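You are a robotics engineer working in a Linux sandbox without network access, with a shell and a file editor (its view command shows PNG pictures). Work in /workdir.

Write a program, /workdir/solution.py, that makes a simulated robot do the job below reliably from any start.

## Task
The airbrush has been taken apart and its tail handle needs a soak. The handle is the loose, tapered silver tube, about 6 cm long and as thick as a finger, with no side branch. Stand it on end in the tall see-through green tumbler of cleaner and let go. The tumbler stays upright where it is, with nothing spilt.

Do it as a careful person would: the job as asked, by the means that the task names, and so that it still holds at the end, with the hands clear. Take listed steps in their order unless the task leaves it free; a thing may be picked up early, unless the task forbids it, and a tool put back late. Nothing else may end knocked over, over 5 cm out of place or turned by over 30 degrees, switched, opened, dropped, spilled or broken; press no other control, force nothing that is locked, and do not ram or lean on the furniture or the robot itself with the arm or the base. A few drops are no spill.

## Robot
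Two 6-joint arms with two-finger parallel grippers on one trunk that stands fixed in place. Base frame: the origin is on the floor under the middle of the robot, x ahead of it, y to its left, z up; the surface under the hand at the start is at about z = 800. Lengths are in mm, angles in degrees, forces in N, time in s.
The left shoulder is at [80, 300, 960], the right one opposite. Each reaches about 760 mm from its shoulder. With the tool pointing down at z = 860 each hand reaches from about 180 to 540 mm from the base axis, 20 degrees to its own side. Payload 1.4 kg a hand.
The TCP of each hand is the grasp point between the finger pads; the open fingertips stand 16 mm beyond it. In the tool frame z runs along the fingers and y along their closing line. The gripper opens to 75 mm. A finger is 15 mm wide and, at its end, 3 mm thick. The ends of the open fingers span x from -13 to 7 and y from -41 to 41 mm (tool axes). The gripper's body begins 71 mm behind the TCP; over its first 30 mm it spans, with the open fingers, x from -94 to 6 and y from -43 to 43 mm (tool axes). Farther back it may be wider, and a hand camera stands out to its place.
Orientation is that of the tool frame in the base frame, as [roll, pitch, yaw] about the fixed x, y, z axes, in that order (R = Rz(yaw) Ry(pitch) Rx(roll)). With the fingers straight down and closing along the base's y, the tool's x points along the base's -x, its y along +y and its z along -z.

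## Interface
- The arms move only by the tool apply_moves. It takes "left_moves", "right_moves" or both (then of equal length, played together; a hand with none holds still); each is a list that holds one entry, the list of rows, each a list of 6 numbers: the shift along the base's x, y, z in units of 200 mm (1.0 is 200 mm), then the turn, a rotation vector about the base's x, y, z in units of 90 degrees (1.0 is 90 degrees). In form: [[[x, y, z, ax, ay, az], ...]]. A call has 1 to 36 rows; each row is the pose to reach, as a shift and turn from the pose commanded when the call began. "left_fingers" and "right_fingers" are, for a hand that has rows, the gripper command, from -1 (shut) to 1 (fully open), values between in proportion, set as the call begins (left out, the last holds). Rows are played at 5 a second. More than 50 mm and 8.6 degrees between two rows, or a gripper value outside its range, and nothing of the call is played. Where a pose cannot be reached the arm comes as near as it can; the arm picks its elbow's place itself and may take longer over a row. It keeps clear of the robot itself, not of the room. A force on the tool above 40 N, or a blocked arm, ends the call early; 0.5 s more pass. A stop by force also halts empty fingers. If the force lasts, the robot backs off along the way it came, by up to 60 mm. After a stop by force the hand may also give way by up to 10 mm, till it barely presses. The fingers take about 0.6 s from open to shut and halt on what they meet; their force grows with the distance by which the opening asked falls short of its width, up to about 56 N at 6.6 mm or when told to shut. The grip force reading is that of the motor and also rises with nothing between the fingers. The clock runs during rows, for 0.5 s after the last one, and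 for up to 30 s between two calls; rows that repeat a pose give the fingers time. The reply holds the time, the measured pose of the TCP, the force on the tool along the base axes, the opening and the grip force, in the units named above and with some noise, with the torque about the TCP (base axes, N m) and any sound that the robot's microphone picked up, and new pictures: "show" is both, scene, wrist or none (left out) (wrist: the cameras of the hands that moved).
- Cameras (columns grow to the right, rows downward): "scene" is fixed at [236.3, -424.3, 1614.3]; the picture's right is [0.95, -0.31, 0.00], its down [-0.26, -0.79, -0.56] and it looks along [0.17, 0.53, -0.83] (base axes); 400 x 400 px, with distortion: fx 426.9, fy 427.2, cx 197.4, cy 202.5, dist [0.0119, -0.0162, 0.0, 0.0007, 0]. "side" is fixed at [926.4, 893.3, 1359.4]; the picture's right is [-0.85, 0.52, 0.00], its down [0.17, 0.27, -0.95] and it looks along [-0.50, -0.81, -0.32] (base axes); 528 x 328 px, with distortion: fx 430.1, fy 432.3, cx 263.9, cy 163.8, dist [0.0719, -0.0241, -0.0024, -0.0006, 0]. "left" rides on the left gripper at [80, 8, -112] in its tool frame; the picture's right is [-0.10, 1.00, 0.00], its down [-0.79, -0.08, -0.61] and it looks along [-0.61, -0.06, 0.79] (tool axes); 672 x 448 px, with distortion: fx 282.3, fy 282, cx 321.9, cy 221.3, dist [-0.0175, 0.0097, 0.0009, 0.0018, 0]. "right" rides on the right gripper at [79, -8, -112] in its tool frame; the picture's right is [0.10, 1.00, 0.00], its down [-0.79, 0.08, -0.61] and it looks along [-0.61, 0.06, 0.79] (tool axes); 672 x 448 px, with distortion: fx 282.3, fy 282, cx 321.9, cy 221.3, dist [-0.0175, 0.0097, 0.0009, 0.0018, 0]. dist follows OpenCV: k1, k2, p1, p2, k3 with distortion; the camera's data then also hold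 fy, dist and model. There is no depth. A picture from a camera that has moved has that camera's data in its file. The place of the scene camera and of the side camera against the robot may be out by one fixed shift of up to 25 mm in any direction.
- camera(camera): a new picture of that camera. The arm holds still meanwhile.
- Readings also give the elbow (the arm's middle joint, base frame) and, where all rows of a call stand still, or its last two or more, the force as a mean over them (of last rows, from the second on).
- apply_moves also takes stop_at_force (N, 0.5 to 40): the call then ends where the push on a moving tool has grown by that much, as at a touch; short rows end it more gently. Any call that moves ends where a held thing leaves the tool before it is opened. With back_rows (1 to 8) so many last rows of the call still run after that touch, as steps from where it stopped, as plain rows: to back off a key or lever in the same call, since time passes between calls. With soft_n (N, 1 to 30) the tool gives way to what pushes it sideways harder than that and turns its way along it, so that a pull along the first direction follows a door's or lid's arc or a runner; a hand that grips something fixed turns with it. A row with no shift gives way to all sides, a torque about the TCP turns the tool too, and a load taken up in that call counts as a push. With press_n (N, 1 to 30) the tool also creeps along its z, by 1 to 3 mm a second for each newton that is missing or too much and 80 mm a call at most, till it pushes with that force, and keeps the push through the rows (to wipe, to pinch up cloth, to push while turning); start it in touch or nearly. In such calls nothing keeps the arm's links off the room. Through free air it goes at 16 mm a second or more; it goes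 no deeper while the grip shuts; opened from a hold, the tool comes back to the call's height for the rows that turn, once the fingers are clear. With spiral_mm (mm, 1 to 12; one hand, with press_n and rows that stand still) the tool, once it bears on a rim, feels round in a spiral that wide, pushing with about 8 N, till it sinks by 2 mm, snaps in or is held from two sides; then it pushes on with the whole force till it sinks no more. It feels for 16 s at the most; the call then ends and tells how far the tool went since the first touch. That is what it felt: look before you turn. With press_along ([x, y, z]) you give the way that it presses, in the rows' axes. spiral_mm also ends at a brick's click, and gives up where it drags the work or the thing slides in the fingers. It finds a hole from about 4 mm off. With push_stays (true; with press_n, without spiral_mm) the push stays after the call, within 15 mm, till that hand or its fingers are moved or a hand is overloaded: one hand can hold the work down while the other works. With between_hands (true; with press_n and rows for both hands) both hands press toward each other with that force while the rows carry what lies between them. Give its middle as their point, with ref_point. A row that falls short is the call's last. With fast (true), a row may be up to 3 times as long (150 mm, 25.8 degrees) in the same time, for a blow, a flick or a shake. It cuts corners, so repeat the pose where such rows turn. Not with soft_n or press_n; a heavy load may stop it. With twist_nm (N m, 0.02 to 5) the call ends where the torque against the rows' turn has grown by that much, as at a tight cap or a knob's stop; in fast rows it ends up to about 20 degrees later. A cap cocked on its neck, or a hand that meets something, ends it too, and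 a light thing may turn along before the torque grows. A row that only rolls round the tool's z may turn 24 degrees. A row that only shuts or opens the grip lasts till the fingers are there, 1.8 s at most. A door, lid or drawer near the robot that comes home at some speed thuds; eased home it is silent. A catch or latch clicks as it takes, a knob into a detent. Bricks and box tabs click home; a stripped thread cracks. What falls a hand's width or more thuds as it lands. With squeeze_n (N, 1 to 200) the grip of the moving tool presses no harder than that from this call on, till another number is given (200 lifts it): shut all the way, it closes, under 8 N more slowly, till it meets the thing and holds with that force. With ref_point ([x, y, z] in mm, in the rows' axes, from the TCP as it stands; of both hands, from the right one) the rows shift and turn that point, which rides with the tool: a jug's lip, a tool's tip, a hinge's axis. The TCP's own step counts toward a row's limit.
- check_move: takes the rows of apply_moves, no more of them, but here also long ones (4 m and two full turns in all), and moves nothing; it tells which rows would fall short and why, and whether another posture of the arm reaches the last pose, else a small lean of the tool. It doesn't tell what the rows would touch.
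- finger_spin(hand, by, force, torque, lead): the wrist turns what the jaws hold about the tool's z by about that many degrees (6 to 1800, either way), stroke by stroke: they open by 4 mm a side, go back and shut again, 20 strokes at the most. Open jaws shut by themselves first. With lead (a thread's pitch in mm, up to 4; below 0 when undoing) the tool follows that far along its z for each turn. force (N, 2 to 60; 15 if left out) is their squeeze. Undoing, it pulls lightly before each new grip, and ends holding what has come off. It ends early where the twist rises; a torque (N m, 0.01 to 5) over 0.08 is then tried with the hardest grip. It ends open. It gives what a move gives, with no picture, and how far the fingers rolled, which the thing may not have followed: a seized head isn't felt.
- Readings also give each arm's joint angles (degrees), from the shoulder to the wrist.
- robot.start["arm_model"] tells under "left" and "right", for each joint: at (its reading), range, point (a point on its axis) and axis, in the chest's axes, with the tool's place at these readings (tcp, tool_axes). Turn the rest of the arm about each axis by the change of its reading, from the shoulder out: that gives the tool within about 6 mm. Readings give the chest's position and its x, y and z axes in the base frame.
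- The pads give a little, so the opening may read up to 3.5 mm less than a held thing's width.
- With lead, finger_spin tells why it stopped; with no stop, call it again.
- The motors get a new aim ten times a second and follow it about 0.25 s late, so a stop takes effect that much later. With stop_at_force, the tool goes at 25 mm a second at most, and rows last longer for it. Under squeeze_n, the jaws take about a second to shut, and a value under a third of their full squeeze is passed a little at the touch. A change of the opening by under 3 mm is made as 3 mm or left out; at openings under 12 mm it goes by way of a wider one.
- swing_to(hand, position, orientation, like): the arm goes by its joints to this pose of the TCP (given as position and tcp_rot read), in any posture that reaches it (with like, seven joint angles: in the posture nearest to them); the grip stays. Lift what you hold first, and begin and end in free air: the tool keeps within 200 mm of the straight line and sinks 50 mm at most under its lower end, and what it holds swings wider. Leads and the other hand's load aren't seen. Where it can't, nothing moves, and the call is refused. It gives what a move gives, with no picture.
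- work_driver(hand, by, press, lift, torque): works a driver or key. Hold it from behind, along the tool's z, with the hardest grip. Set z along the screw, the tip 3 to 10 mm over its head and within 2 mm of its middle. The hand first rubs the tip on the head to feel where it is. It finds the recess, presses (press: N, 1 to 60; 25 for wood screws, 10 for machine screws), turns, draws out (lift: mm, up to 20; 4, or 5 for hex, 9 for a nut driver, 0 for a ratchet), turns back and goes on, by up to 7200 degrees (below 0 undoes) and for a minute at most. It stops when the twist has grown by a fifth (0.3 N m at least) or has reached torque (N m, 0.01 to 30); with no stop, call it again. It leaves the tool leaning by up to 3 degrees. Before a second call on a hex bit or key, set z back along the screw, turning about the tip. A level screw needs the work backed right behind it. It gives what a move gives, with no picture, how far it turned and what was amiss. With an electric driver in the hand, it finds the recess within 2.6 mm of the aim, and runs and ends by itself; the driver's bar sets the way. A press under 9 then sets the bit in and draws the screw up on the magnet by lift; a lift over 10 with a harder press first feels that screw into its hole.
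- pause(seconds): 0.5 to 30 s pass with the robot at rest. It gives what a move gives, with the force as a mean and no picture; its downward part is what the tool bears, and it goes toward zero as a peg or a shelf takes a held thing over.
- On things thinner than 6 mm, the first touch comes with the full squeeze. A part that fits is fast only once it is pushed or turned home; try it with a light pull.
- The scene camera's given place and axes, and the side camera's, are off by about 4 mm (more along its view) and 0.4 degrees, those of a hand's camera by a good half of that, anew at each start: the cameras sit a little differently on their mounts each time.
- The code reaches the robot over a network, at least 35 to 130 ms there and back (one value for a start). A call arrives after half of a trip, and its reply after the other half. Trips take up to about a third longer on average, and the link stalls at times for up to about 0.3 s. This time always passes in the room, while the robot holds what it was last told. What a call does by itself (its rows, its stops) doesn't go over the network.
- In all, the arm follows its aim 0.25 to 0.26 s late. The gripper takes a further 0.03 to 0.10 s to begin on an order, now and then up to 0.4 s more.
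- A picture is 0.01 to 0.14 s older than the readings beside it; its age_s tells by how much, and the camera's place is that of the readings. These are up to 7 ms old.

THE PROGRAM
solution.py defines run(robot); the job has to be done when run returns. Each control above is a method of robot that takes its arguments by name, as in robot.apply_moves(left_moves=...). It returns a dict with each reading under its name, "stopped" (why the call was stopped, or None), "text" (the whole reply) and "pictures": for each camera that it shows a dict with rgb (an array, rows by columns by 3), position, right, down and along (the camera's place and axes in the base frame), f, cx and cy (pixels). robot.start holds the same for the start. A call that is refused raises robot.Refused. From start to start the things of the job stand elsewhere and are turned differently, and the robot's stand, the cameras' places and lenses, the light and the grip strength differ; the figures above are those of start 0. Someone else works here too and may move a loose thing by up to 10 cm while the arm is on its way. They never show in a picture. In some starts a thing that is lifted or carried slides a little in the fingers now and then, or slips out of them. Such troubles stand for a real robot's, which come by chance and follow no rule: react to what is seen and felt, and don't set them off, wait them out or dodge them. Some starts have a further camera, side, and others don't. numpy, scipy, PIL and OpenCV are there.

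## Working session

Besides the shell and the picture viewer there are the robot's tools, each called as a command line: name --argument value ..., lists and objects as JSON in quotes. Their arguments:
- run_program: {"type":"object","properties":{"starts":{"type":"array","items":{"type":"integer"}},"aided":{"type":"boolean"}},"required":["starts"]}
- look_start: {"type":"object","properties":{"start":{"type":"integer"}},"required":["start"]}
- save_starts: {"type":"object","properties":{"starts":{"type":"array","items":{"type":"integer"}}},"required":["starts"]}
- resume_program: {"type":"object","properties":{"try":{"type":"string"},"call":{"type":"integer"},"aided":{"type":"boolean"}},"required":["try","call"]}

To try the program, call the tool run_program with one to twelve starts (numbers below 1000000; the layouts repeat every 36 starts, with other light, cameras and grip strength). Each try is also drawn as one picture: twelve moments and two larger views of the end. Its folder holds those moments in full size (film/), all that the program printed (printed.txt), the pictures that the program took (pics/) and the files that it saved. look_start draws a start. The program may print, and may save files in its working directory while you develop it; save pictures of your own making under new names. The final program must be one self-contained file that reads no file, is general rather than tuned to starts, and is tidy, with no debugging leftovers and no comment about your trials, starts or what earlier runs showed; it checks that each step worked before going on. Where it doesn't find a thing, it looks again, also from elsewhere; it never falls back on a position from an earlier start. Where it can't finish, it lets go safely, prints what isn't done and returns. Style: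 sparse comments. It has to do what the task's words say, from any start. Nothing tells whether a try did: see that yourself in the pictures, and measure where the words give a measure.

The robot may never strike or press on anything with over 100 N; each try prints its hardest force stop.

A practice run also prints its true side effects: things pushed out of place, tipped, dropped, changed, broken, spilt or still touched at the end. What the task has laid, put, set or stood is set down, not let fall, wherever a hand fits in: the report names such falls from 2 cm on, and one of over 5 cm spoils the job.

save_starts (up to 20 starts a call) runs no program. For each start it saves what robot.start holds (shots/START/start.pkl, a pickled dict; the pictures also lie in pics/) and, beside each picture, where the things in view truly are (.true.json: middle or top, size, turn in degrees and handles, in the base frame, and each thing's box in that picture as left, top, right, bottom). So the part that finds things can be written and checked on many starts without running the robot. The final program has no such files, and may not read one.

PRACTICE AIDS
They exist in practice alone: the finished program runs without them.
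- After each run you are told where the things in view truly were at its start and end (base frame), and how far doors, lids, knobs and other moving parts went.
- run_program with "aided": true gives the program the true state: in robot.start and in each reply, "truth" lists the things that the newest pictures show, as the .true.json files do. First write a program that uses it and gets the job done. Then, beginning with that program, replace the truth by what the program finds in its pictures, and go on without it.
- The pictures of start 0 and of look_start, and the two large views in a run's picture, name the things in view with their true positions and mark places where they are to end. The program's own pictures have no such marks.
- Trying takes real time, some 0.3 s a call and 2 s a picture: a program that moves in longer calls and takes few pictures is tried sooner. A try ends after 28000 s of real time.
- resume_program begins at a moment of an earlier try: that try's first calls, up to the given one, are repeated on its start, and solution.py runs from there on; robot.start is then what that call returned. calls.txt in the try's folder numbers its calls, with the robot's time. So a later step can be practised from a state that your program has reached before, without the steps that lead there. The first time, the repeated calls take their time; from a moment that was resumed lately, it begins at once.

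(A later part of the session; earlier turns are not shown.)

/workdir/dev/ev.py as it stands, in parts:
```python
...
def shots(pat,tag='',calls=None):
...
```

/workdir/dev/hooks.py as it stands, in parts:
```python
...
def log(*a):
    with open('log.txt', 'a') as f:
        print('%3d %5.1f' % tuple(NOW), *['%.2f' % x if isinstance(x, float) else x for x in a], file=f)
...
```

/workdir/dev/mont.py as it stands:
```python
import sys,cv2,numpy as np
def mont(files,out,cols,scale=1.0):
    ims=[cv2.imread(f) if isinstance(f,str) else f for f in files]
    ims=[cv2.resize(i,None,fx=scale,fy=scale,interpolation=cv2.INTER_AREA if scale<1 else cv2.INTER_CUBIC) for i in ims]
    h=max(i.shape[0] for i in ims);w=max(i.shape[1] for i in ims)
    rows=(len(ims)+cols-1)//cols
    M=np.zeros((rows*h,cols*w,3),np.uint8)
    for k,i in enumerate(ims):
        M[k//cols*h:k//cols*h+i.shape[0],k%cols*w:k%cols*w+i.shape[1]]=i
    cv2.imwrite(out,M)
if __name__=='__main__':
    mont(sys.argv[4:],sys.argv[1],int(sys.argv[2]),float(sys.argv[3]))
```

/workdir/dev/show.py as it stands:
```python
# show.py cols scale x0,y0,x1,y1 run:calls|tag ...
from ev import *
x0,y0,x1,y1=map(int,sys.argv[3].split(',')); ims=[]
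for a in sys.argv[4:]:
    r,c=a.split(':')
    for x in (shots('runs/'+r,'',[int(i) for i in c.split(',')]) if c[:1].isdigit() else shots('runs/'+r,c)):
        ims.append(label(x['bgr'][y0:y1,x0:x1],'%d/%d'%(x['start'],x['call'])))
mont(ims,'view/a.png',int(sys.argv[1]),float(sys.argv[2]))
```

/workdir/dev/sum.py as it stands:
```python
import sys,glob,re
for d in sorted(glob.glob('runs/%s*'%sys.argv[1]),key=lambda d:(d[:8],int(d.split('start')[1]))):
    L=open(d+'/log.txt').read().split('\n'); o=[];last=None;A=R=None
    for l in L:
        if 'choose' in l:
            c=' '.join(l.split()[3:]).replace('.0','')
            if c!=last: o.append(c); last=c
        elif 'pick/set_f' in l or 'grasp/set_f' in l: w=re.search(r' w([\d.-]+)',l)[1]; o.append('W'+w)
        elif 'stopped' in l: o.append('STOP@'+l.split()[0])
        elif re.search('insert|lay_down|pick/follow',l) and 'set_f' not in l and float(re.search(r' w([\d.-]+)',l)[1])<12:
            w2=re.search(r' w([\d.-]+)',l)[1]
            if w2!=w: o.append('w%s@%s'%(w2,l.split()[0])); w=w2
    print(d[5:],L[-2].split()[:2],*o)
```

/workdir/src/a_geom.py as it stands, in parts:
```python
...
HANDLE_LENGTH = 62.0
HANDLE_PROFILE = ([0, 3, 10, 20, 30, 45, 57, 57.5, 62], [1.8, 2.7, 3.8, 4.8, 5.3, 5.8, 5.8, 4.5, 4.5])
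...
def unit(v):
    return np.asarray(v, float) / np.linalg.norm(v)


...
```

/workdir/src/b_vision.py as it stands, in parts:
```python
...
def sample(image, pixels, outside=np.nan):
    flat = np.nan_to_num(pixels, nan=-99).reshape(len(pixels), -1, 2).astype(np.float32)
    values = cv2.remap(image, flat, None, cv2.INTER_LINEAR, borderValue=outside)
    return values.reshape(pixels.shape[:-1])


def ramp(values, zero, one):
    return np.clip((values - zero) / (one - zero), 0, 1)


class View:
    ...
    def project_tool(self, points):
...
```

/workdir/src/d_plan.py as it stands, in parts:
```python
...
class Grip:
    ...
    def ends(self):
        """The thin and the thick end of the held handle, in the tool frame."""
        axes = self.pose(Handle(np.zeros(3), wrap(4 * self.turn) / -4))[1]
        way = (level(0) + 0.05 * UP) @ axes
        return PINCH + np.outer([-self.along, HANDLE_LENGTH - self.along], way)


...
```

View /workdir/view/a.png

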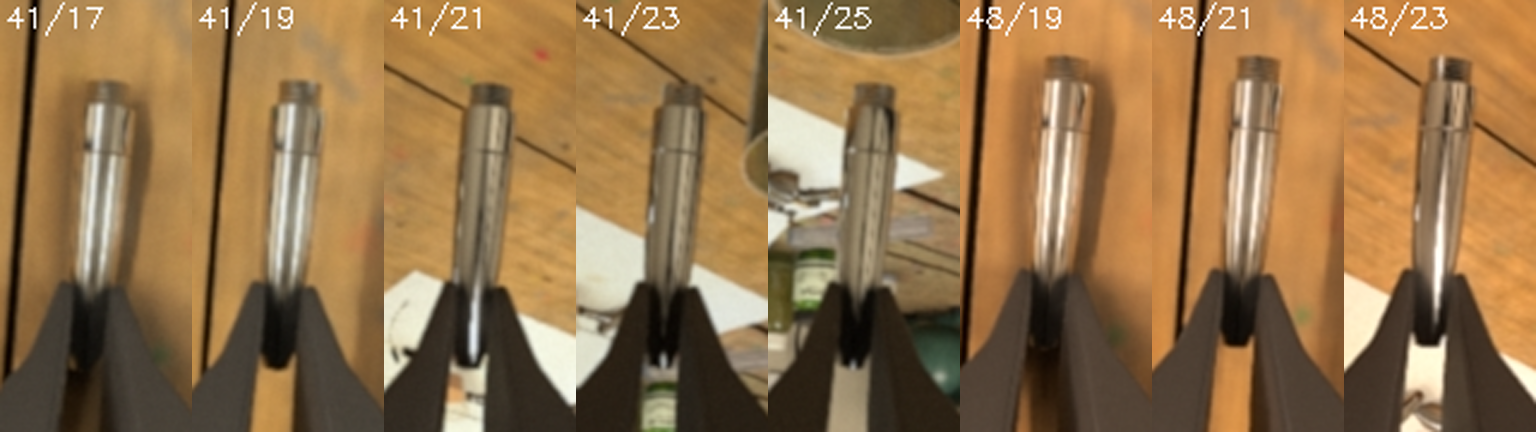

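run_program --starts '[360000,72001,900002,18003,540010,3613,720015,180016]' --aided true

```text
start 360000: the program ran to its end; ended at 87 s after 42 calls; force stops 0; side effects: none; picture: runs/015_start360000/film.png
truly, at the start (base frame, mm): airbrush handle middle [480.0, -106.0, 805.0], turned 0.0 degrees; rinse tumbler middle [511.0, 71.0, 846.0], turned 109.0 degrees; air valve middle [686.0, 169.0, 806.0], turned 51.0 degrees; needle case middle [734.0, 245.0, 808.0], turned 69.0 degrees; chuck nut middle [714.0, 175.0, 804.0], turned 179.0 degrees; spring guide middle [706.0, 153.0, 805.0], turned 9.0 degrees; needle guide middle [729.0, 161.0, 803.0], turned -174.0 degrees; airbrush body middle [706.0, 103.0, 808.0], turned 101.0 degrees; needle spring middle [742.0, 153.0, 803.0], turned 8.0 degrees; airbrush trigger middle [758.0, 182.0, 807.0], turned -90.0 degrees; needle cap middle [754.0, 168.0, 803.0], turned -90.0 degrees; sculpting spatula middle [739.0, -127.0, 802.0], turned -84.0 degrees; nozzle head middle [753.0, 153.0, 804.0], turned -169.0 degrees; wooden clay tool middle [724.0, -99.0, 805.0], turned -94.0 degrees; steel pick middle [731.0, -117.0, 803.0], turned -85.0 degrees; pliers handle middle [754.0, -148.0, 806.0], turned to -0.0 degrees (shut 0.0, open 28.0)
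truly, at the end (base frame, mm): airbrush handle middle [515.0, 74.0, 834.0], turned 126.0 degrees; rinse tumbler middle [511.0, 71.0, 846.0], turned 109.0 degrees; blank toy head middle [680.0, -585.0, 914.0], turned -90.0 degrees; blank vinyl toy middle [680.0, -585.0, 855.0], turned -90.0 degrees; turntable plate middle [680.0, -585.0, 819.0], turned to 0.0 degrees (shut 0.0, open 360.0); painting turntable middle [680.0, -585.0, 807.0], turned -90.0 degrees; air valve middle [686.0, 169.0, 806.0], turned 51.0 degrees
truly, parts that move: pliers handle turns from 0 (shut) to 28 (open) degrees: -0 at the start, -0 to -0 on the way, -0 at the end; turntable plate turns from 0 (shut) to 360 (open) degrees: 0 at the start, 0 to 0 on the way, 0 at the end

start 72001: the program ran to its end; ended at 99 s after 51 calls; force stops 0; side effects: none; picture: runs/015_start72001/film.png
truly, at the start (base frame, mm): airbrush handle middle [530.0, -56.0, 805.0], turned 0.0 degrees; rinse tumbler middle [480.0, 172.0, 846.0], turned 164.0 degrees; air valve middle [736.0, 219.0, 806.0], turned 51.0 degrees; top drawer middle [518.0, -400.0, 537.0], slid to 0.0 (shut 0.0, open 315.0); spring guide middle [756.0, 203.0, 805.0], turned 9.0 degrees; needle case middle [784.0, 295.0, 808.0], turned 69.0 degrees; airbrush body middle [756.0, 153.0, 808.0], turned 101.0 degrees; needle guide middle [779.0, 211.0, 803.0], turned -174.0 degrees; blank toy head middle [730.0, -535.0, 914.0], turned -90.0 degrees; blank vinyl toy middle [730.0, -535.0, 855.0], turned -90.0 degrees; turntable plate middle [730.0, -535.0, 819.0], turned to 0.0 degrees (shut 0.0, open 360.0); painting turntable middle [730.0, -535.0, 807.0], turned -90.0 degrees; needle spring middle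 [792.0, 203.0, 803.0], turned 8.0 degrees; airbrush trigger middle [808.0, 232.0, 807.0], turned -90.0 degrees; nozzle head middle [803.0, 203.0, 804.0], turned -169.0 degrees; small plastic cup middle [767.0, 98.0, 816.0], turned -90.0 degrees
truly, at the end (base frame, mm): airbrush handle middle [483.0, 175.0, 834.0], turned 136.0 degrees; rinse tumbler middle [480.0, 172.0, 846.0], turned 164.0 degrees; blank toy head middle [730.0, -535.0, 914.0], turned -90.0 degrees; blank vinyl toy middle [730.0, -535.0, 855.0], turned -90.0 degrees
truly, parts that move: top drawer slides from 0 (shut) to 315 (open) mm: 0 at the start, 0 to 0 on the way, 0 at the end; turntable plate turns from 0 (shut) to 360 (open) degrees: 0 at the start, 0 to 0 on the way, 0 at the end; pliers handle turns from 0 (shut) to 28 (open) degrees: -0 at the start, -0 to -0 on the way, -0 at the end

start 900002: the program ran to its end; ended at 90 s after 47 calls; force stops 0; side effects: none; picture: runs/015_start900002/film.png
truly, at the start (base frame, mm): airbrush handle middle [580.0, -106.0, 805.0], turned 0.0 degrees; rinse tumbler middle [446.0, 0.0, 846.0], turned -85.0 degrees; top drawer middle [568.0, -450.0, 537.0], slid to 0.0 (shut 0.0, open 315.0); air valve middle [786.0, 169.0, 806.0], turned 51.0 degrees; needle case middle [834.0, 245.0, 808.0], turned 69.0 degrees
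truly, at the end (base frame, mm): airbrush handle middle [451.0, 4.0, 835.0], turned 127.0 degrees; rinse tumbler middle [446.0, 0.0, 846.0], turned -85.0 degrees
truly, parts that move: top drawer slides from 0 (shut) to 315 (open) mm: 0 at the start, 0 to 0 on the way, 0 at the end; pliers handle turns from 0 (shut) to 28 (open) degrees: -0 at the start, -0 to -0 on the way, -0 at the end

start 18003: the program ran to its end; ended at 87 s after 45 calls; force stops 0; side effects: none; picture: runs/015_start18003/film.png
truly, at the start (base frame, mm): airbrush handle middle [530.0, -106.0, 805.0], turned 0.0 degrees; rinse tumbler middle [588.0, -54.0, 846.0], turned -89.0 degrees; air valve middle [736.0, 169.0, 806.0], turned 51.0 degrees; chuck nut middle [764.0, 175.0, 804.0], turned 179.0 degrees; spring guide middle [756.0, 153.0, 805.0], turned 9.0 degrees; needle case middle [784.0, 245.0, 808.0], turned 69.0 degrees; top drawer middle [518.0, -450.0, 537.0], slid to 0.0 (shut 0.0, open 315.0); airbrush body middle [756.0, 103.0, 808.0], turned 101.0 degrees; sculpting spatula middle [789.0, -127.0, 802.0], turned -84.0 degrees; wooden clay tool middle [774.0, -99.0, 805.0], turned -94.0 degrees; airbrush trigger middle [808.0, 182.0, 807.0], turned -90.0 degrees; steel pick middle [781.0, -117.0, 803.0], turned -85.0 degrees; blank toy head middle [730.0, -585.0, 914.0], turned -90.0 degrees; blank vinyl toy middle [730.0, -585.0, 855.0], turned -90.0 degrees; pliers handle middle [804.0, -148.0, 806.0], turned to -0.0 degrees (shut 0.0, open 28.0); pliers middle [797.0, -163.0, 805.0], turned -73.0 degrees
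truly, at the end (base frame, mm): airbrush handle middle [594.0, -50.0, 835.0], turned 125.0 degrees; rinse tumbler middle [588.0, -54.0, 846.0], turned -89.0 degrees
truly, parts that move: top drawer slides from 0 (shut) to 315 (open) mm: 0 at the start, 0 to 0 on the way, 0 at the end; pliers handle turns from 0 (shut) to 28 (open) degrees: -0 at the start, -0 to -0 on the way, -0 at the end; turntable plate turns from 0 (shut) to 360 (open) degrees: 0 at the start, 0 to 0 on the way, 0 at the end

start 540010: the program ran to its end; ended at 98 s after 49 calls; force stops 0; side effects: none; picture: runs/015_start540010/film.png
truly, at the start (base frame, mm): airbrush handle middle [530.0, -6.0, 805.0], turned 0.0 degrees; rinse tumbler middle [415.0, 221.0, 846.0], turned 40.0 degrees; air valve middle [736.0, 269.0, 806.0], turned 51.0 degrees; top drawer middle [518.0, -350.0, 537.0], slid to 0.0 (shut 0.0, open 315.0); airbrush body middle [756.0, 203.0, 808.0], turned 101.0 degrees; blank toy head middle [730.0, -485.0, 914.0], turned -90.0 degrees; blank vinyl toy middle [730.0, -485.0, 855.0], turned -90.0 degrees; turntable plate middle [730.0, -485.0, 819.0], turned to 0.0 degrees (shut 0.0, open 360.0); painting turntable middle [730.0, -485.0, 807.0], turned -90.0 degrees; needle guide middle [779.0, 261.0, 803.0], turned -174.0 degrees; needle case middle [784.0, 345.0, 808.0], turned 69.0 degrees; big cleaning brush middle [739.0, 70.0, 804.0], turned -4.0 degrees; small plastic cup middle [767.0, 148.0, 816.0], turned -90.0 degrees; needle spring middle [792.0, 253.0, 803.0], turned 8.0 degrees; paper towel middle [775.0, 169.0, 803.0], its own corners [[650.0, 306.0, 800.0], [647.0, 52.0, 800.0], [899.0, 23.0, 800.0], [894.0, 290.0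, 833.0]], 100% lying open; small cleaning brush middle [724.0, 83.0, 803.0], turned -51.0 degrees
truly, at the end (base frame, mm): airbrush handle middle [418.0, 227.0, 835.0], turned 157.0 degrees; rinse tumbler middle [415.0, 221.0, 846.0], turned 40.0 degrees; blank toy head middle [730.0, -485.0, 914.0], turned -90.0 degrees; blank vinyl toy middle [730.0, -485.0, 855.0], turned -90.0 degrees; turntable plate middle [730.0, -485.0, 819.0], turned to 0.0 degrees (shut 0.0, open 360.0); painting turntable middle [730.0, -485.0, 807.0], turned -90.0 degrees
truly, parts that move: top drawer slides from 0 (shut) to 315 (open) mm: 0 at the start, 0 to 0 on the way, 0 at the end; turntable plate turns from 0 (shut) to 360 (open) degrees: 0 at the start, 0 to 0 on the way, 0 at the end; pliers handle turns from 0 (shut) to 28 (open) degrees: -0 at the start, -0 to -0 on the way, -0 at the end

start 3613: the program ran to its end; ended at 88 s after 44 calls; force stops 0; side effects: none; picture: runs/015_start3613/film.png
truly, at the start (base frame, mm): airbrush handle middle [480.0, -6.0, 805.0], turned 0.0 degrees; rinse tumbler middle [478.0, 159.0, 846.0], turned 91.0 degrees; air valve middle [686.0, 269.0, 806.0], turned 51.0 degrees; airbrush body middle [706.0, 203.0, 808.0], turned 101.0 degrees; blank toy head middle [680.0, -485.0, 914.0], turned -90.0 degrees; blank vinyl toy middle [680.0, -485.0, 855.0], turned -90.0 degrees; needle guide middle [729.0, 261.0, 803.0], turned -174.0 degrees; turntable plate middle [680.0, -485.0, 819.0], turned to 0.0 degrees (shut 0.0, open 360.0); painting turntable middle [680.0, -485.0, 807.0], turned -90.0 degrees; needle case middle [734.0, 345.0, 808.0], turned 69.0 degrees; small plastic cup middle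 [717.0, 148.0, 816.0], turned -90.0 degrees; big cleaning brush middle [689.0, 70.0, 804.0], turned -4.0 degrees; paper towel middle [725.0, 169.0, 803.0], its own corners [[600.0, 306.0, 800.0], [597.0, 52.0, 800.0], [849.0, 23.0, 800.0], [844.0, 290.0, 833.0]], 100% lying open; small cleaning brush middle [674.0, 83.0, 803.0], turned -51.0 degrees; airbrush needle middle [770.0, 219.0, 801.0], turned 4.0 degrees; blue paintbrush middle [739.0, 64.0, 803.0], turned -58.0 degrees
truly, at the end (base frame, mm): airbrush handle middle [483.0, 165.0, 835.0], turned 143.0 degrees; rinse tumbler middle [478.0, 159.0, 846.0], turned 91.0 degrees; blank toy head middle [680.0, -485.0, 914.0], turned -90.0 degrees; blank vinyl toy middle [680.0, -485.0, 855.0], turned -90.0 degrees; turntable plate middle [680.0, -485.0, 819.0], turned to 0.0 degrees (shut 0.0, open 360.0); painting turntable middle [680.0, -485.0, 807.0], turned -90.0 degrees; air valve middle [686.0, 269.0, 806.0], turned 51.0 degrees; needle case middle [734.0, 345.0, 808.0], turned 69.0 degrees; airbrush body middle [706.0, 203.0, 808.0], turned 101.0 degrees; needle guide middle [729.0, 261.0, 803.0], turned -174.0 degrees
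truly, parts that move: turntable plate turns from 0 (shut) to 360 (open) degrees: 0 at the start, 0 to 0 on the way, 0 at the end; pliers handle turns from 0 (shut) to 28 (open) degrees: -0 at the start, -0 to -0 on the way, -0 at the end

start 720015: the program ran to its end; ended at 99 s after 51 calls; force stops 0; side effects: none; picture: runs/015_start720015/film.png
truly, at the start (base frame, mm): airbrush handle middle [530.0, -106.0, 805.0], turned 0.0 degrees; rinse tumbler middle [508.0, -8.0, 846.0], turned -13.0 degrees; air valve middle [736.0, 169.0, 806.0], turned 51.0 degrees; needle case middle [784.0, 245.0, 808.0], turned 69.0 degrees; top drawer middle [518.0, -450.0, 537.0], slid to 0.0 (shut 0.0, open 315.0); airbrush body middle [756.0, 103.0, 808.0], turned 101.0 degrees; needle guide middle [779.0, 161.0, 803.0], turned -174.0 degrees; needle spring middle [792.0, 153.0, 803.0], turned 8.0 degrees; airbrush trigger middle [808.0, 182.0, 807.0], turned -90.0 degrees; sculpting spatula middle [789.0, -127.0, 802.0], turned -84.0 degrees; wooden clay tool middle [774.0, -99.0, 805.0], turned -94.0 degrees; blank toy head middle [730.0, -585.0, 914.0], turned -90.0 degrees; blank vinyl toy middle [730.0, -585.0, 855.0], turned -90.0 degrees; nozzle head middle [803.0, 153.0, 804.0], turned -169.0 degrees; steel pick middle [781.0, -117.0, 803.0], turned -85.0 degrees; turntable plate middle [730.0, -585.0, 819.0], turned to 0.0 degrees (shut 0.0, open 360.0)
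truly, at the end (base frame, mm): airbrush handle middle [510.0, -3.0, 835.0], turned 127.0 degrees; rinse tumbler middle [508.0, -9.0, 846.0], turned -12.0 degrees
truly, parts that move: top drawer slides from 0 (shut) to 315 (open) mm: 0 at the start, 0 to 0 on the way, 0 at the end; turntable plate turns from 0 (shut) to 360 (open) degrees: 0 at the start, 0 to 0 on the way, 0 at the end; pliers handle turns from 0 (shut) to 28 (open) degrees: -0 at the start, -0 to -0 on the way, -0 at the end

start 180016: the program ran to its end; ended at 87 s after 45 calls; force stops 0; side effects: none; picture: runs/015_start180016/film.png
truly, at the start (base frame, mm): airbrush handle middle [530.0, -106.0, 805.0], turned 0.0 degrees; rinse tumbler middle [611.0, -1.0, 846.0], turned 139.0 degrees; air valve middle [736.0, 169.0, 806.0], turned 51.0 degrees; needle case middle [784.0, 245.0, 808.0], turned 69.0 degrees; spring guide middle [756.0, 153.0, 805.0], turned 9.0 degrees; top drawer middle [518.0, -450.0, 537.0], slid to 0.0 (shut 0.0, open 315.0); airbrush body middle [756.0, 103.0, 808.0], turned 101.0 degrees; sculpting spatula middle [789.0, -127.0, 802.0], turned -84.0 degrees; wooden clay tool middle [774.0, -99.0, 805.0], turned -94.0 degrees; blank toy head middle [730.0, -585.0, 914.0], turned -90.0 degrees; blank vinyl toy middle [730.0, -585.0, 855.0], turned -90.0 degrees; steel pick middle [781.0, -117.0, 803.0], turned -85.0 degrees; pliers handle middle [804.0, -148.0, 806.0], turned to -0.0 degrees (shut 0.0, open 28.0); turntable plate middle [730.0, -585.0, 819.0], turned to 0.0 degrees (shut 0.0, open 360.0); pliers middle [797.0, -163.0, 805.0], turned -73.0 degrees; painting turntable middle [730.0, -585.0, 807.0], turned -90.0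 degrees
truly, at the end (base frame, mm): airbrush handle middle [616.0, 0.0, 834.0], turned 121.0 degrees; rinse tumbler middle [611.0, -1.0, 846.0], turned 139.0 degrees
truly, parts that move: top drawer slides from 0 (shut) to 315 (open) mm: 0 at the start, 0 to 0 on the way, 0 at the end; pliers handle turns from 0 (shut) to 28 (open) degrees: -0 at the start, -0 to -0 on the way, -0 at the end; turntable plate turns from 0 (shut) to 360 (open) degrees: 0 at the start, 0 to 0 on the way, 0 at the end
```

```bash
cd /workdir && python3 dev/sum.py 015; cat runs/015*/printed.txt; grep -h "insert/look" runs/014_start38/log.txt | head -3
```

```text
015_start3613 ['44', '87.7'] right [13 0 28 0] W8.1
015_start18003 ['45', '87.0'] right [13 0 28 0] W8.4 w8.1@17
015_start72001 ['51', '99.3'] right [13 0 28 0] W8.2
015_start180016 ['45', '86.9'] right [13 0 28 0] W8.0
015_start360000 ['42', '87.0'] right [13 0 28 0] W8.4
015_start540010 ['49', '98.3'] right [13 6 28 0] right [13 0 28 0] W8.1 w7.9@24 w11.8@44
015_start720015 ['51', '98.7'] right [13 0 28 0] W8.4
015_start900002 ['47', '89.7'] right [13 0 28 0] W8.3
 31  63.5   r insert/look [428.4 -92.2 997.5] w8.2  
 33  68.6   r insert/look [429.8 -82.6 988.1] w8.2  
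 36  75.0   r insert/look [448.7  -5.2 972.3] w8.2  
```

```bash
cd /workdir && grep -v "settle/follow" runs/015_start720015/log.txt | tail -26 | cut -c1-170; python3 dev/show.py 4 1.3 180,0,480,280 015_start720015:42,43,44,45,46,47,48,49,50
```

```text
 31  61.3   r insert/look [480.2 -98.6 999.7] w8.4   A[ 476.0 -109.0  971.0] y118.0 t45 R[508.0  -8.0 846.0] y-13.0 t0
 31  61.3 find_tumbler [507.4  -8.2 796.3] lean[-4.3  4.5] sc0.68 [0.7 0.8 0.4 0.7] ok
 33  67.1   r insert/look [486.3 -85.1 983.6] w8.4   A[489.0 -89.0 951.0] y126.0 t27 R[508.0  -8.0 846.0] y-13.0 t0
 33  67.1 track_tumbler [509.3  -6.2 799.2] lean[-5.3  3.5] sc0.63 [0.8 0.8 0.5 0.5] ok
 33  67.1 dip 80 [22.8 78.8 -2.0]
 35  71.9   r insert/look [509.3  -7.0 970.2] w8.4   A[519.0 -11.0 937.0] y125.0 t14 R[508.0  -8.0 846.0] y-13.0 t0
 35  71.9 track_tumbler [502.5  -1.2 808.3] lean[-5.0  2.0] sc0.55 [0.6 0.5 0.0 0.7] ok
 35  71.9 dip 70 [-7.0  5.7 10.5]
 37  74.8   r insert/look [502.0  -2.3 981.1] w8.4   A[511.0  -6.0 947.0] y126.0 t15 R[508.0  -8.0 846.0] y-13.0 t0
 37  74.8 track_tumbler [502.6  -1.3 808.6] lean[-4.8  1.3] sc0.51 [0.4 0.3 0.0 0.7] ok
 37  74.8 dip 70 [ 0.4  0.9 -0.1]
 39  78.7   r insert/look [502.2  -1.6 940.2] w8.4   A[510.0  -4.0 907.0] y126.0 t16 R[508.0  -8.0 846.0] y-13.0 t0
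 39  78.7 track_tumbler [505.1  -1.1 807.2] lean[-4.0  0.6] sc0.62 [0.8 0.8 0.0 0.6] ok
 39  78.7 dip 30 [ 2.8  0.4 -0.6]
 42  82.6   r insert/look [503.6  -1.9 914.3] w8.4   A[511.0  -5.0 881.0] y126.0 t17 R[508.0  -8.0 846.0] y-13.0 t0
 42  82.6 track_tumbler [505.2  -1.1 807.1] lean[-4.2  0.7] sc0.62 [0.7 0.7 0.1 0.7] ok
 42  82.6 dip 6 [1.4 0.6 1.2]
 44  85.5   r insert/look [504.6  -1.4 895.5] w8.4   A[512.0  -4.0 862.0] y126.0 t17 R[508.0  -8.0 846.0] y-13.0 t0
 44  85.5 track_tumbler [505.7  -1.2 806.6] lean[-3.7  0.2] sc0.64 [0.7 0.7 0.7 0.6] ok
 44  85.5 dip None [0.9 0.1 0.4]
 45  87.7   r insert/set_fingers [504.6  -2.0 894.9] w13.6  
 46  88.5   r insert/look [504.7  -2.0 894.9] w13.6   A[510.0  -3.0 835.0] y127.0 t18 R[508.0  -9.0 846.0] y-12.0 t0
 48  92.3   r insert/look [505.6  -0.1 940.7] w13.6   A[510.0  -3.0 835.0] y127.0 t18 R[508.0  -9.0 846.0] y-12.0 t0
 49  93.7   r insert/travel/follow [499.2 -30.6 973.9] w74.4  
 50  94.5   r insert/look [499.2 -30.7 973.7] w74.4   A[510.0  -3.0 835.0] y127.0 t18 R[508.0  -9.0 846.0] y-12.0 t0
 51  98.7   r park/travel/follow [ 340.8 -375.4  992.7] w74.4  
```

View /workdir/view/a.png

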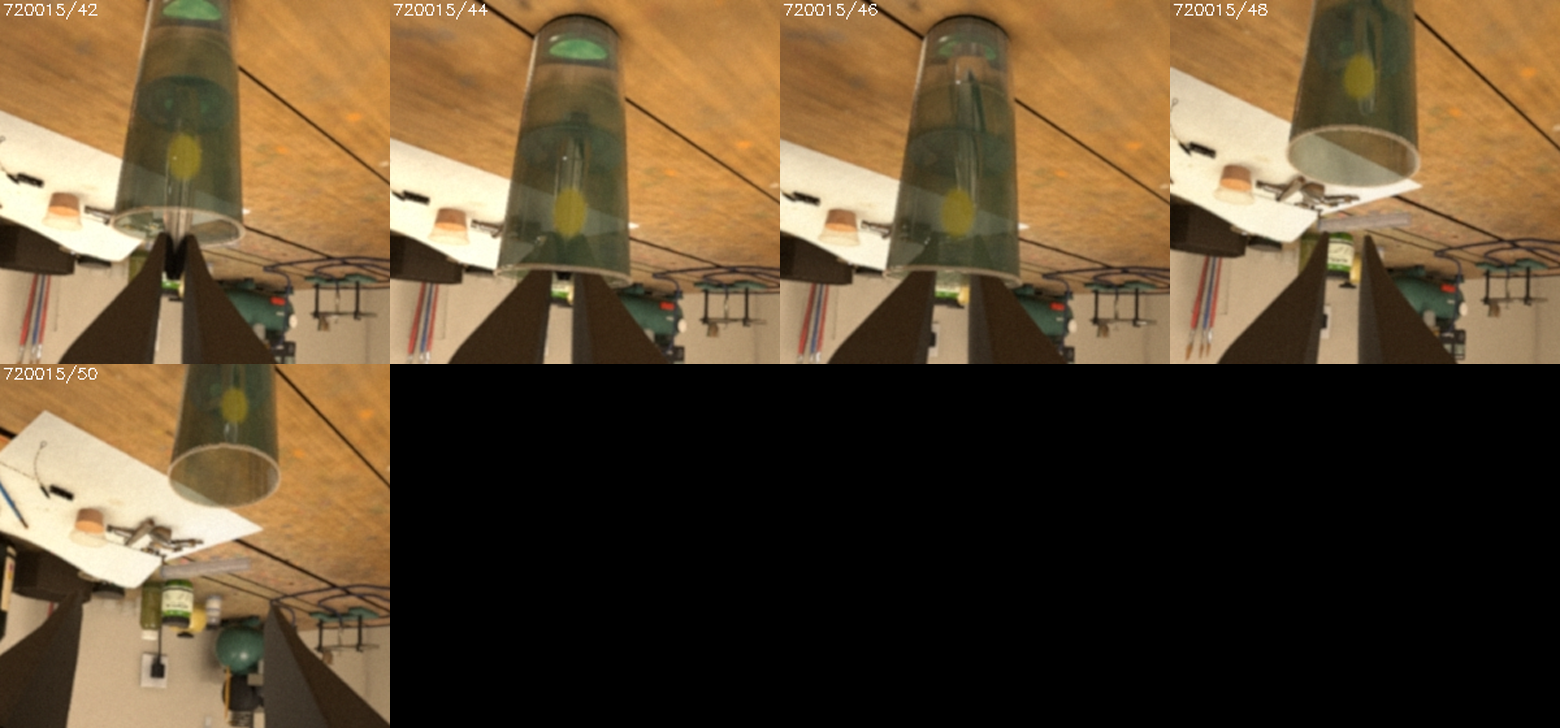

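```bash
cd /workdir && for d in runs/014* runs/015*; do echo -n "${d#runs/} "; grep " miss " $d/log.txt | awk '{printf "(%s %s %s) ",$4,$5,$6}'; echo; done; grep -v "find_tumbler\|choose" runs/015_start720015/log.txt | sed -n 8,42p | cut -c1-130
```

```text
014_start36 (-0.18 -1.75 1.85) 
014_start37 (0.03 1.47 1.33) 
014_start38 (3.16 1.05 0.69) (-0.35 -1.61 0.26) 
014_start40 (0.19 1.09 -1.64) 
014_start41 (-0.44 -1.09 -1.31) 
014_start42 (-0.25 0.64 1.31) 
014_start43 (1.80 -0.29 -3.50) 
014_start44 (1.65 0.58 -0.50) 
014_start45 (-0.53 1.68 -1.26) (-0.25 -0.77 3.05) 
014_start47 (1.45 0.72 0.73) 
014_start48 (1.81 1.48 -0.20) 
014_start50 (0.21 -1.70 0.16) 
015_start180016 (1.40 1.03 0.65) 
015_start18003 (1.05 1.76 0.86) 
015_start360000 (-0.17 1.93 1.01) 
015_start3613 (-0.89 0.89 -0.25) 
015_start540010 (1.37 -0.45 -0.76) 
015_start72001 (1.34 -0.63 -0.52) 
015_start720015 (2.30 1.44 1.41) (-0.25 0.83 0.33) 
015_start900002 (0.83 0.98 -0.54) 
  6  20.5   r pick/travel/follow [ 524.6 -129.7  859.2] w24.8  
  7  21.3   r pick/spot_handle/look [ 524.6 -129.7  859.4] w24.8   A[ 530.0 -106.0  805.0] y0.0 t93 R[508.0  -8.0 846.0] y-13.0 t0
  7  21.3 find_handles [ 532.8 -107.5  808.9] hd87 pr0.82 FITS ex0.93 gl0.27 sz1.02 tp1.60 wh1.01 al0.88
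  8  24.3   r pick/settle/follow [ 532.5 -132.7  835.6] w24.8  
  9  25.1   r pick/spot_handle/look [ 532.5 -132.7  835.6] w24.8   A[ 530.0 -106.0  805.0] y0.0 t93 R[508.0  -8.0 846.0] y-13.0 t0
  9  25.1 find_handles [ 533.2 -105.7  805.4] hd87 pr0.83 FITS ex0.93 gl0.37 sz0.98 tp1.52 wh1.00 al0.89
 10  26.7   r pick/settle/follow [ 533.3 -129.5  827.6] w24.8  
 11  27.9   r pick/settle/follow [ 532.1 -131.5  826.1] w24.8  
 12  29.7   r pick/touch_down/follow [ 533.0 -128.9  818.7] w24.8  
 13  30.9   r pick/touch_down/follow [ 532.8 -130.1  817.1] w24.8  
 14  32.1   r pick/touch_down/follow [ 532.3 -129.2  816.4] w24.8  
 15  32.9   r pick/spot_handle/look [ 532.4 -129.4  816.5] w24.8   A[ 530.0 -106.0  805.0] y0.0 t93 R[508.0  -8.0 846.0] y-13.0 t0
 15  32.9 find_handles [ 532.3 -102.3  803.4] hd87 pr0.83 FITS ex0.94 gl0.50 sz0.99 tp1.53 wh0.99 al0.89
 15  32.9 miss 2.30 1.44 1.41
 16  35.2   r pick/settle/follow [ 528.6 -126.8  824.7] w24.8  
 17  36.3   r pick/settle/follow [ 530.3 -127.1  827.0] w24.8  
 18  37.3   r pick/settle/follow [ 532.0 -127.8  828.6] w24.8  
 19  38.1   r pick/spot_handle/look [ 532.2 -127.7  828.9] w24.8   A[ 530.0 -106.0  805.0] y0.0 t93 R[508.0  -8.0 846.0] y-13.0 t0
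 19  38.1 find_handles [ 532.8 -103.5  805.8] hd88 pr0.81 FITS ex0.94 gl0.43 sz1.02 tp1.67 wh0.99 al0.88 | [530.3 -51.6 816.8] hd-
 20  40.2   r pick/settle/follow [ 532.3 -129.5  828.2] w24.8  
 21  41.1   r pick/settle/follow [ 530.6 -127.5  827.4] w24.8  
 22  42.8   r pick/touch_down/follow [ 532.4 -129.0  817.1] w24.8  
 23  44.1   r pick/touch_down/follow [ 532.1 -127.3  816.9] w24.8  
 24  45.3   r pick/touch_down/follow [ 532.4 -128.1  816.6] w24.8  
 25  46.0   r pick/spot_handle/look [ 532.3 -128.1  816.7] w24.8   A[ 530.0 -106.0  805.0] y0.0 t93 R[508.0  -8.0 846.0] y-13.0 t0
 25  46.0 find_handles [ 532.6 -103.6  802.5] hd87 pr0.81 FITS ex0.94 gl0.53 sz0.98 tp1.52 wh0.99 al0.88
 25  46.0 miss -0.25 0.83 0.33
 26  49.1   r pick/set_fingers [ 532.8 -127.2  816.3] w8.4  
 27  49.9   r pick/look [ 532.8 -127.1  816.3] w8.4   A[ 531.0 -105.0  805.0] y1.0 t93 R[508.0  -8.0 846.0] y-13.0 t0
 28  52.3   r pick/follow [ 532.6 -128.1  868.0] w8.4  
 29  53.1   r pick/look [ 532.3 -127.6  868.7] w8.4   A[ 531.0 -105.0  856.0] y1.0 t93 R[508.0  -8.0 846.0] y-13.0 t0
 30  60.5   r insert/travel/follow [480.2 -98.6 999.6] w8.4  
 31  61.3   r insert/look [480.2 -98.6 999.7] w8.4   A[ 476.0 -109.0  971.0] y118.0 t45 R[508.0  -8.0 846.0] y-13.0 t0
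 32  66.3   r insert/settle/follow [486.3 -85.0 983.6] w8.4  
 33  67.1   r insert/look [486.3 -85.1 983.6] w8.4   A[489.0 -89.0 951.0] y126.0 t27 R[508.0  -8.0 846.0] y-13.0 t0
```

```bash
cd /workdir && cat > dev/t8.py <<'E'
from ev import *
from d_plan import *
def held_shift(view, colours, ends):
    step = 0.4
    along, across = np.meshgrid(np.arange(-36, 13, step), np.arange(-12, 12.1, step))
    way = unit(ends[1] - ends[0])
    pixels = view.project_tool(ends[1] + along[..., None] * way + across[..., None] * np.array([0, 1, 0]))
    slopes = abs(np.array([np.gradient(sample(c, pixels)) for c in colours])).sum(0)
    side, end = ramp(slopes - 0.7 * slopes[::-1], 0, 0.12).astype(np.float32)
    along, across = np.meshgrid(np.arange(-18, 1, step), abs(np.arange(-6.8, 6.9, step)))
    radius = np.interp(along + HANDLE_LENGTH, *HANDLE_PROFILE, right=-9)
    sides = ramp(abs(across - radius), 0.6, 0) * np.where(along > -5, 2, 1)
    rings = sum(ramp(abs(along - a), 0.8, 0) for a in (0, -4.5, -15)) * (across < 4.5)
    score = sum(cv2.matchTemplate(e, (k / k.sum()).astype(np.float32), cv2.TM_CCORR) for e, k in ((side, sides), (end, rings))).max(0)
    held_shift.px = pixels
    return score, np.arange(len(score)) * step - 18
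ims=[];st=None
for x in shots('runs/'+sys.argv[1]):
    if x['load'] is None or x['opening']>9.5: continue
    if x['start']!=st: print('\n',x['start'],end=': '); st=x['start']
    if x['position'][2]<955 and 'insert' in x['tag']: continue
    rgb=cv2.GaussianBlur(x['pic']['rgb'].astype(np.float32)+4,(0,0),.7)
    r,b=np.log(rgb[...,0]),np.log(rgb[...,2])
    sc,sh=held_shift(x['view'],[r,b-r],x['load'])
    i=sc.argmax(); print('%.1f(%.2f/%.2f)'%(sh[i],sc[i],sc[abs(sh-sh[i])>3].max()),end=' ')
    if len(ims)<60: ims.append(cv2.remap(x['bgr'],held_shift.px.astype(np.float32),None,1))
mont(ims,'view/a.png',8,1.5)
E
python3 dev/t8.py '01[345]*'
```

```text
 15: 0.8(1.20/0.98) 0.8(1.33/1.13) 0.8(1.38/1.10) 0.8(1.36/1.03) 0.4(1.34/0.99) 
 16: 2.4(1.08/0.94) 2.4(1.33/1.07) 1.6(1.00/0.90) 1.6(1.37/1.12) 1.2(1.43/0.98) 1.6(1.22/1.02) 
 17: 0.8(1.24/1.00) 0.8(1.30/1.19) 0.8(1.47/1.18) 1.2(1.28/1.01) 
 39: 2.4(1.10/0.92) 2.4(1.30/1.14) 1.6(1.10/0.90) 1.6(1.26/1.10) 1.6(1.30/1.13) 1.2(1.28/1.07) 1.6(1.32/1.08) 
 46: 1.6(1.01/0.89) 1.6(1.24/1.10) 2.0(1.24/1.03) 1.6(1.06/1.03) 2.0(1.17/1.03) 
 47: 2.0(1.22/0.95) 2.0(1.26/1.07) 0.0(1.17/0.97) 0.0(1.21/1.07) 0.0(1.45/1.09) 0.0(1.17/1.01) 
 49: -0.8(1.16/0.92) -0.8(1.30/1.05) -0.8(1.27/0.99) -0.8(1.03/0.89) -0.8(1.01/0.87) 
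 7: 2.4(1.07/0.92) 2.0(1.19/1.07) 2.0(1.24/0.99) 2.0(0.97/0.90) -2.8(0.94/0.94) -1.2(1.04/0.86) 
 36: 0.8(1.17/0.99) 0.8(1.26/1.07) 0.8(1.16/1.03) 0.4(1.13/0.93) 0.4(1.22/0.89) 
 37: 0.4(1.21/0.94) 0.4(1.39/1.16) 0.4(1.33/1.19) 0.4(1.01/0.93) 0.4(1.06/0.97) 
 38: -0.4(1.26/1.03) -0.8(1.39/1.15) -1.2(1.25/1.04) -1.2(1.24/1.09) -1.2(1.24/1.10) 
 40: 2.0(1.31/0.96) 2.0(1.40/1.11) 2.0(1.42/1.11) 2.0(1.40/1.09) 
 41: -0.4(1.15/0.94) -0.8(1.28/1.09) -5.2(1.10/1.09) -0.8(1.20/0.95) 
 42: 0.0(1.05/0.95) 0.0(1.29/1.15) 0.0(1.36/1.13) 0.0(1.29/0.95) 0.0(1.29/1.05) 
 43: 2.4(1.01/0.95) 2.4(1.23/1.07) 2.4(1.27/1.00) 2.4(0.90/0.88) -2.0(0.90/0.87) -2.4(1.00/0.90) 
 44: 2.0(1.18/0.96) 2.0(1.28/1.08) 2.0(1.32/1.10) 2.0(1.14/0.98) 
 45: -0.8(1.09/1.03) -0.8(1.08/0.97) -0.8(1.31/1.05) -0.8(1.28/0.97) -0.8(1.25/0.94) 
 47: 1.2(1.21/1.00) 1.2(1.24/1.03) 1.2(1.46/1.14) 1.2(1.25/0.97) 1.2(1.31/1.01) 
 48: 2.4(1.20/0.95) 2.4(1.17/1.00) 2.4(1.29/1.04) -2.4(0.93/0.90) 2.4(1.17/0.92) 
 50: 0.4(1.22/1.01) 0.8(1.23/1.10) 0.8(1.31/1.17) 0.8(1.13/0.89) 
 180016: 2.0(1.17/0.99) 2.0(1.43/1.17) 2.0(1.44/0.98) 2.0(1.18/1.00) 2.0(1.24/0.99) 
 18003: 1.6(1.19/0.99) 1.2(1.31/1.15) 1.2(1.40/1.16) 1.2(1.36/1.11) 1.2(1.34/1.14) 
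 360000: 0.8(1.24/1.02) 0.8(1.24/1.07) 0.8(1.18/1.04) 0.8(1.18/0.86) 0.8(1.17/0.85) 
 3613: -0.4(1.16/1.00) -0.4(1.36/1.14) -0.4(1.30/1.06) -5.2(0.97/0.91) -0.4(0.98/0.91) 
 540010: 2.4(1.14/0.93) 2.0(1.30/1.08) 2.0(1.31/1.07) 2.4(1.20/1.11) 2.4(1.32/1.10) 
 72001: 1.2(1.19/0.96) 1.2(1.37/1.17) 1.2(1.33/1.17) 1.2(1.07/0.86) 1.2(1.12/0.89) 
 720015: 0.4(1.01/0.93) 0.4(1.25/1.07) 0.4(1.35/1.10) 0.0(1.25/0.81) 0.0(1.30/0.87) 
 900002: 1.2(1.14/0.95) 1.2(1.33/1.13) 1.2(1.33/1.05) 1.2(1.36/0.99) 1.2(1.35/1.04) 
```

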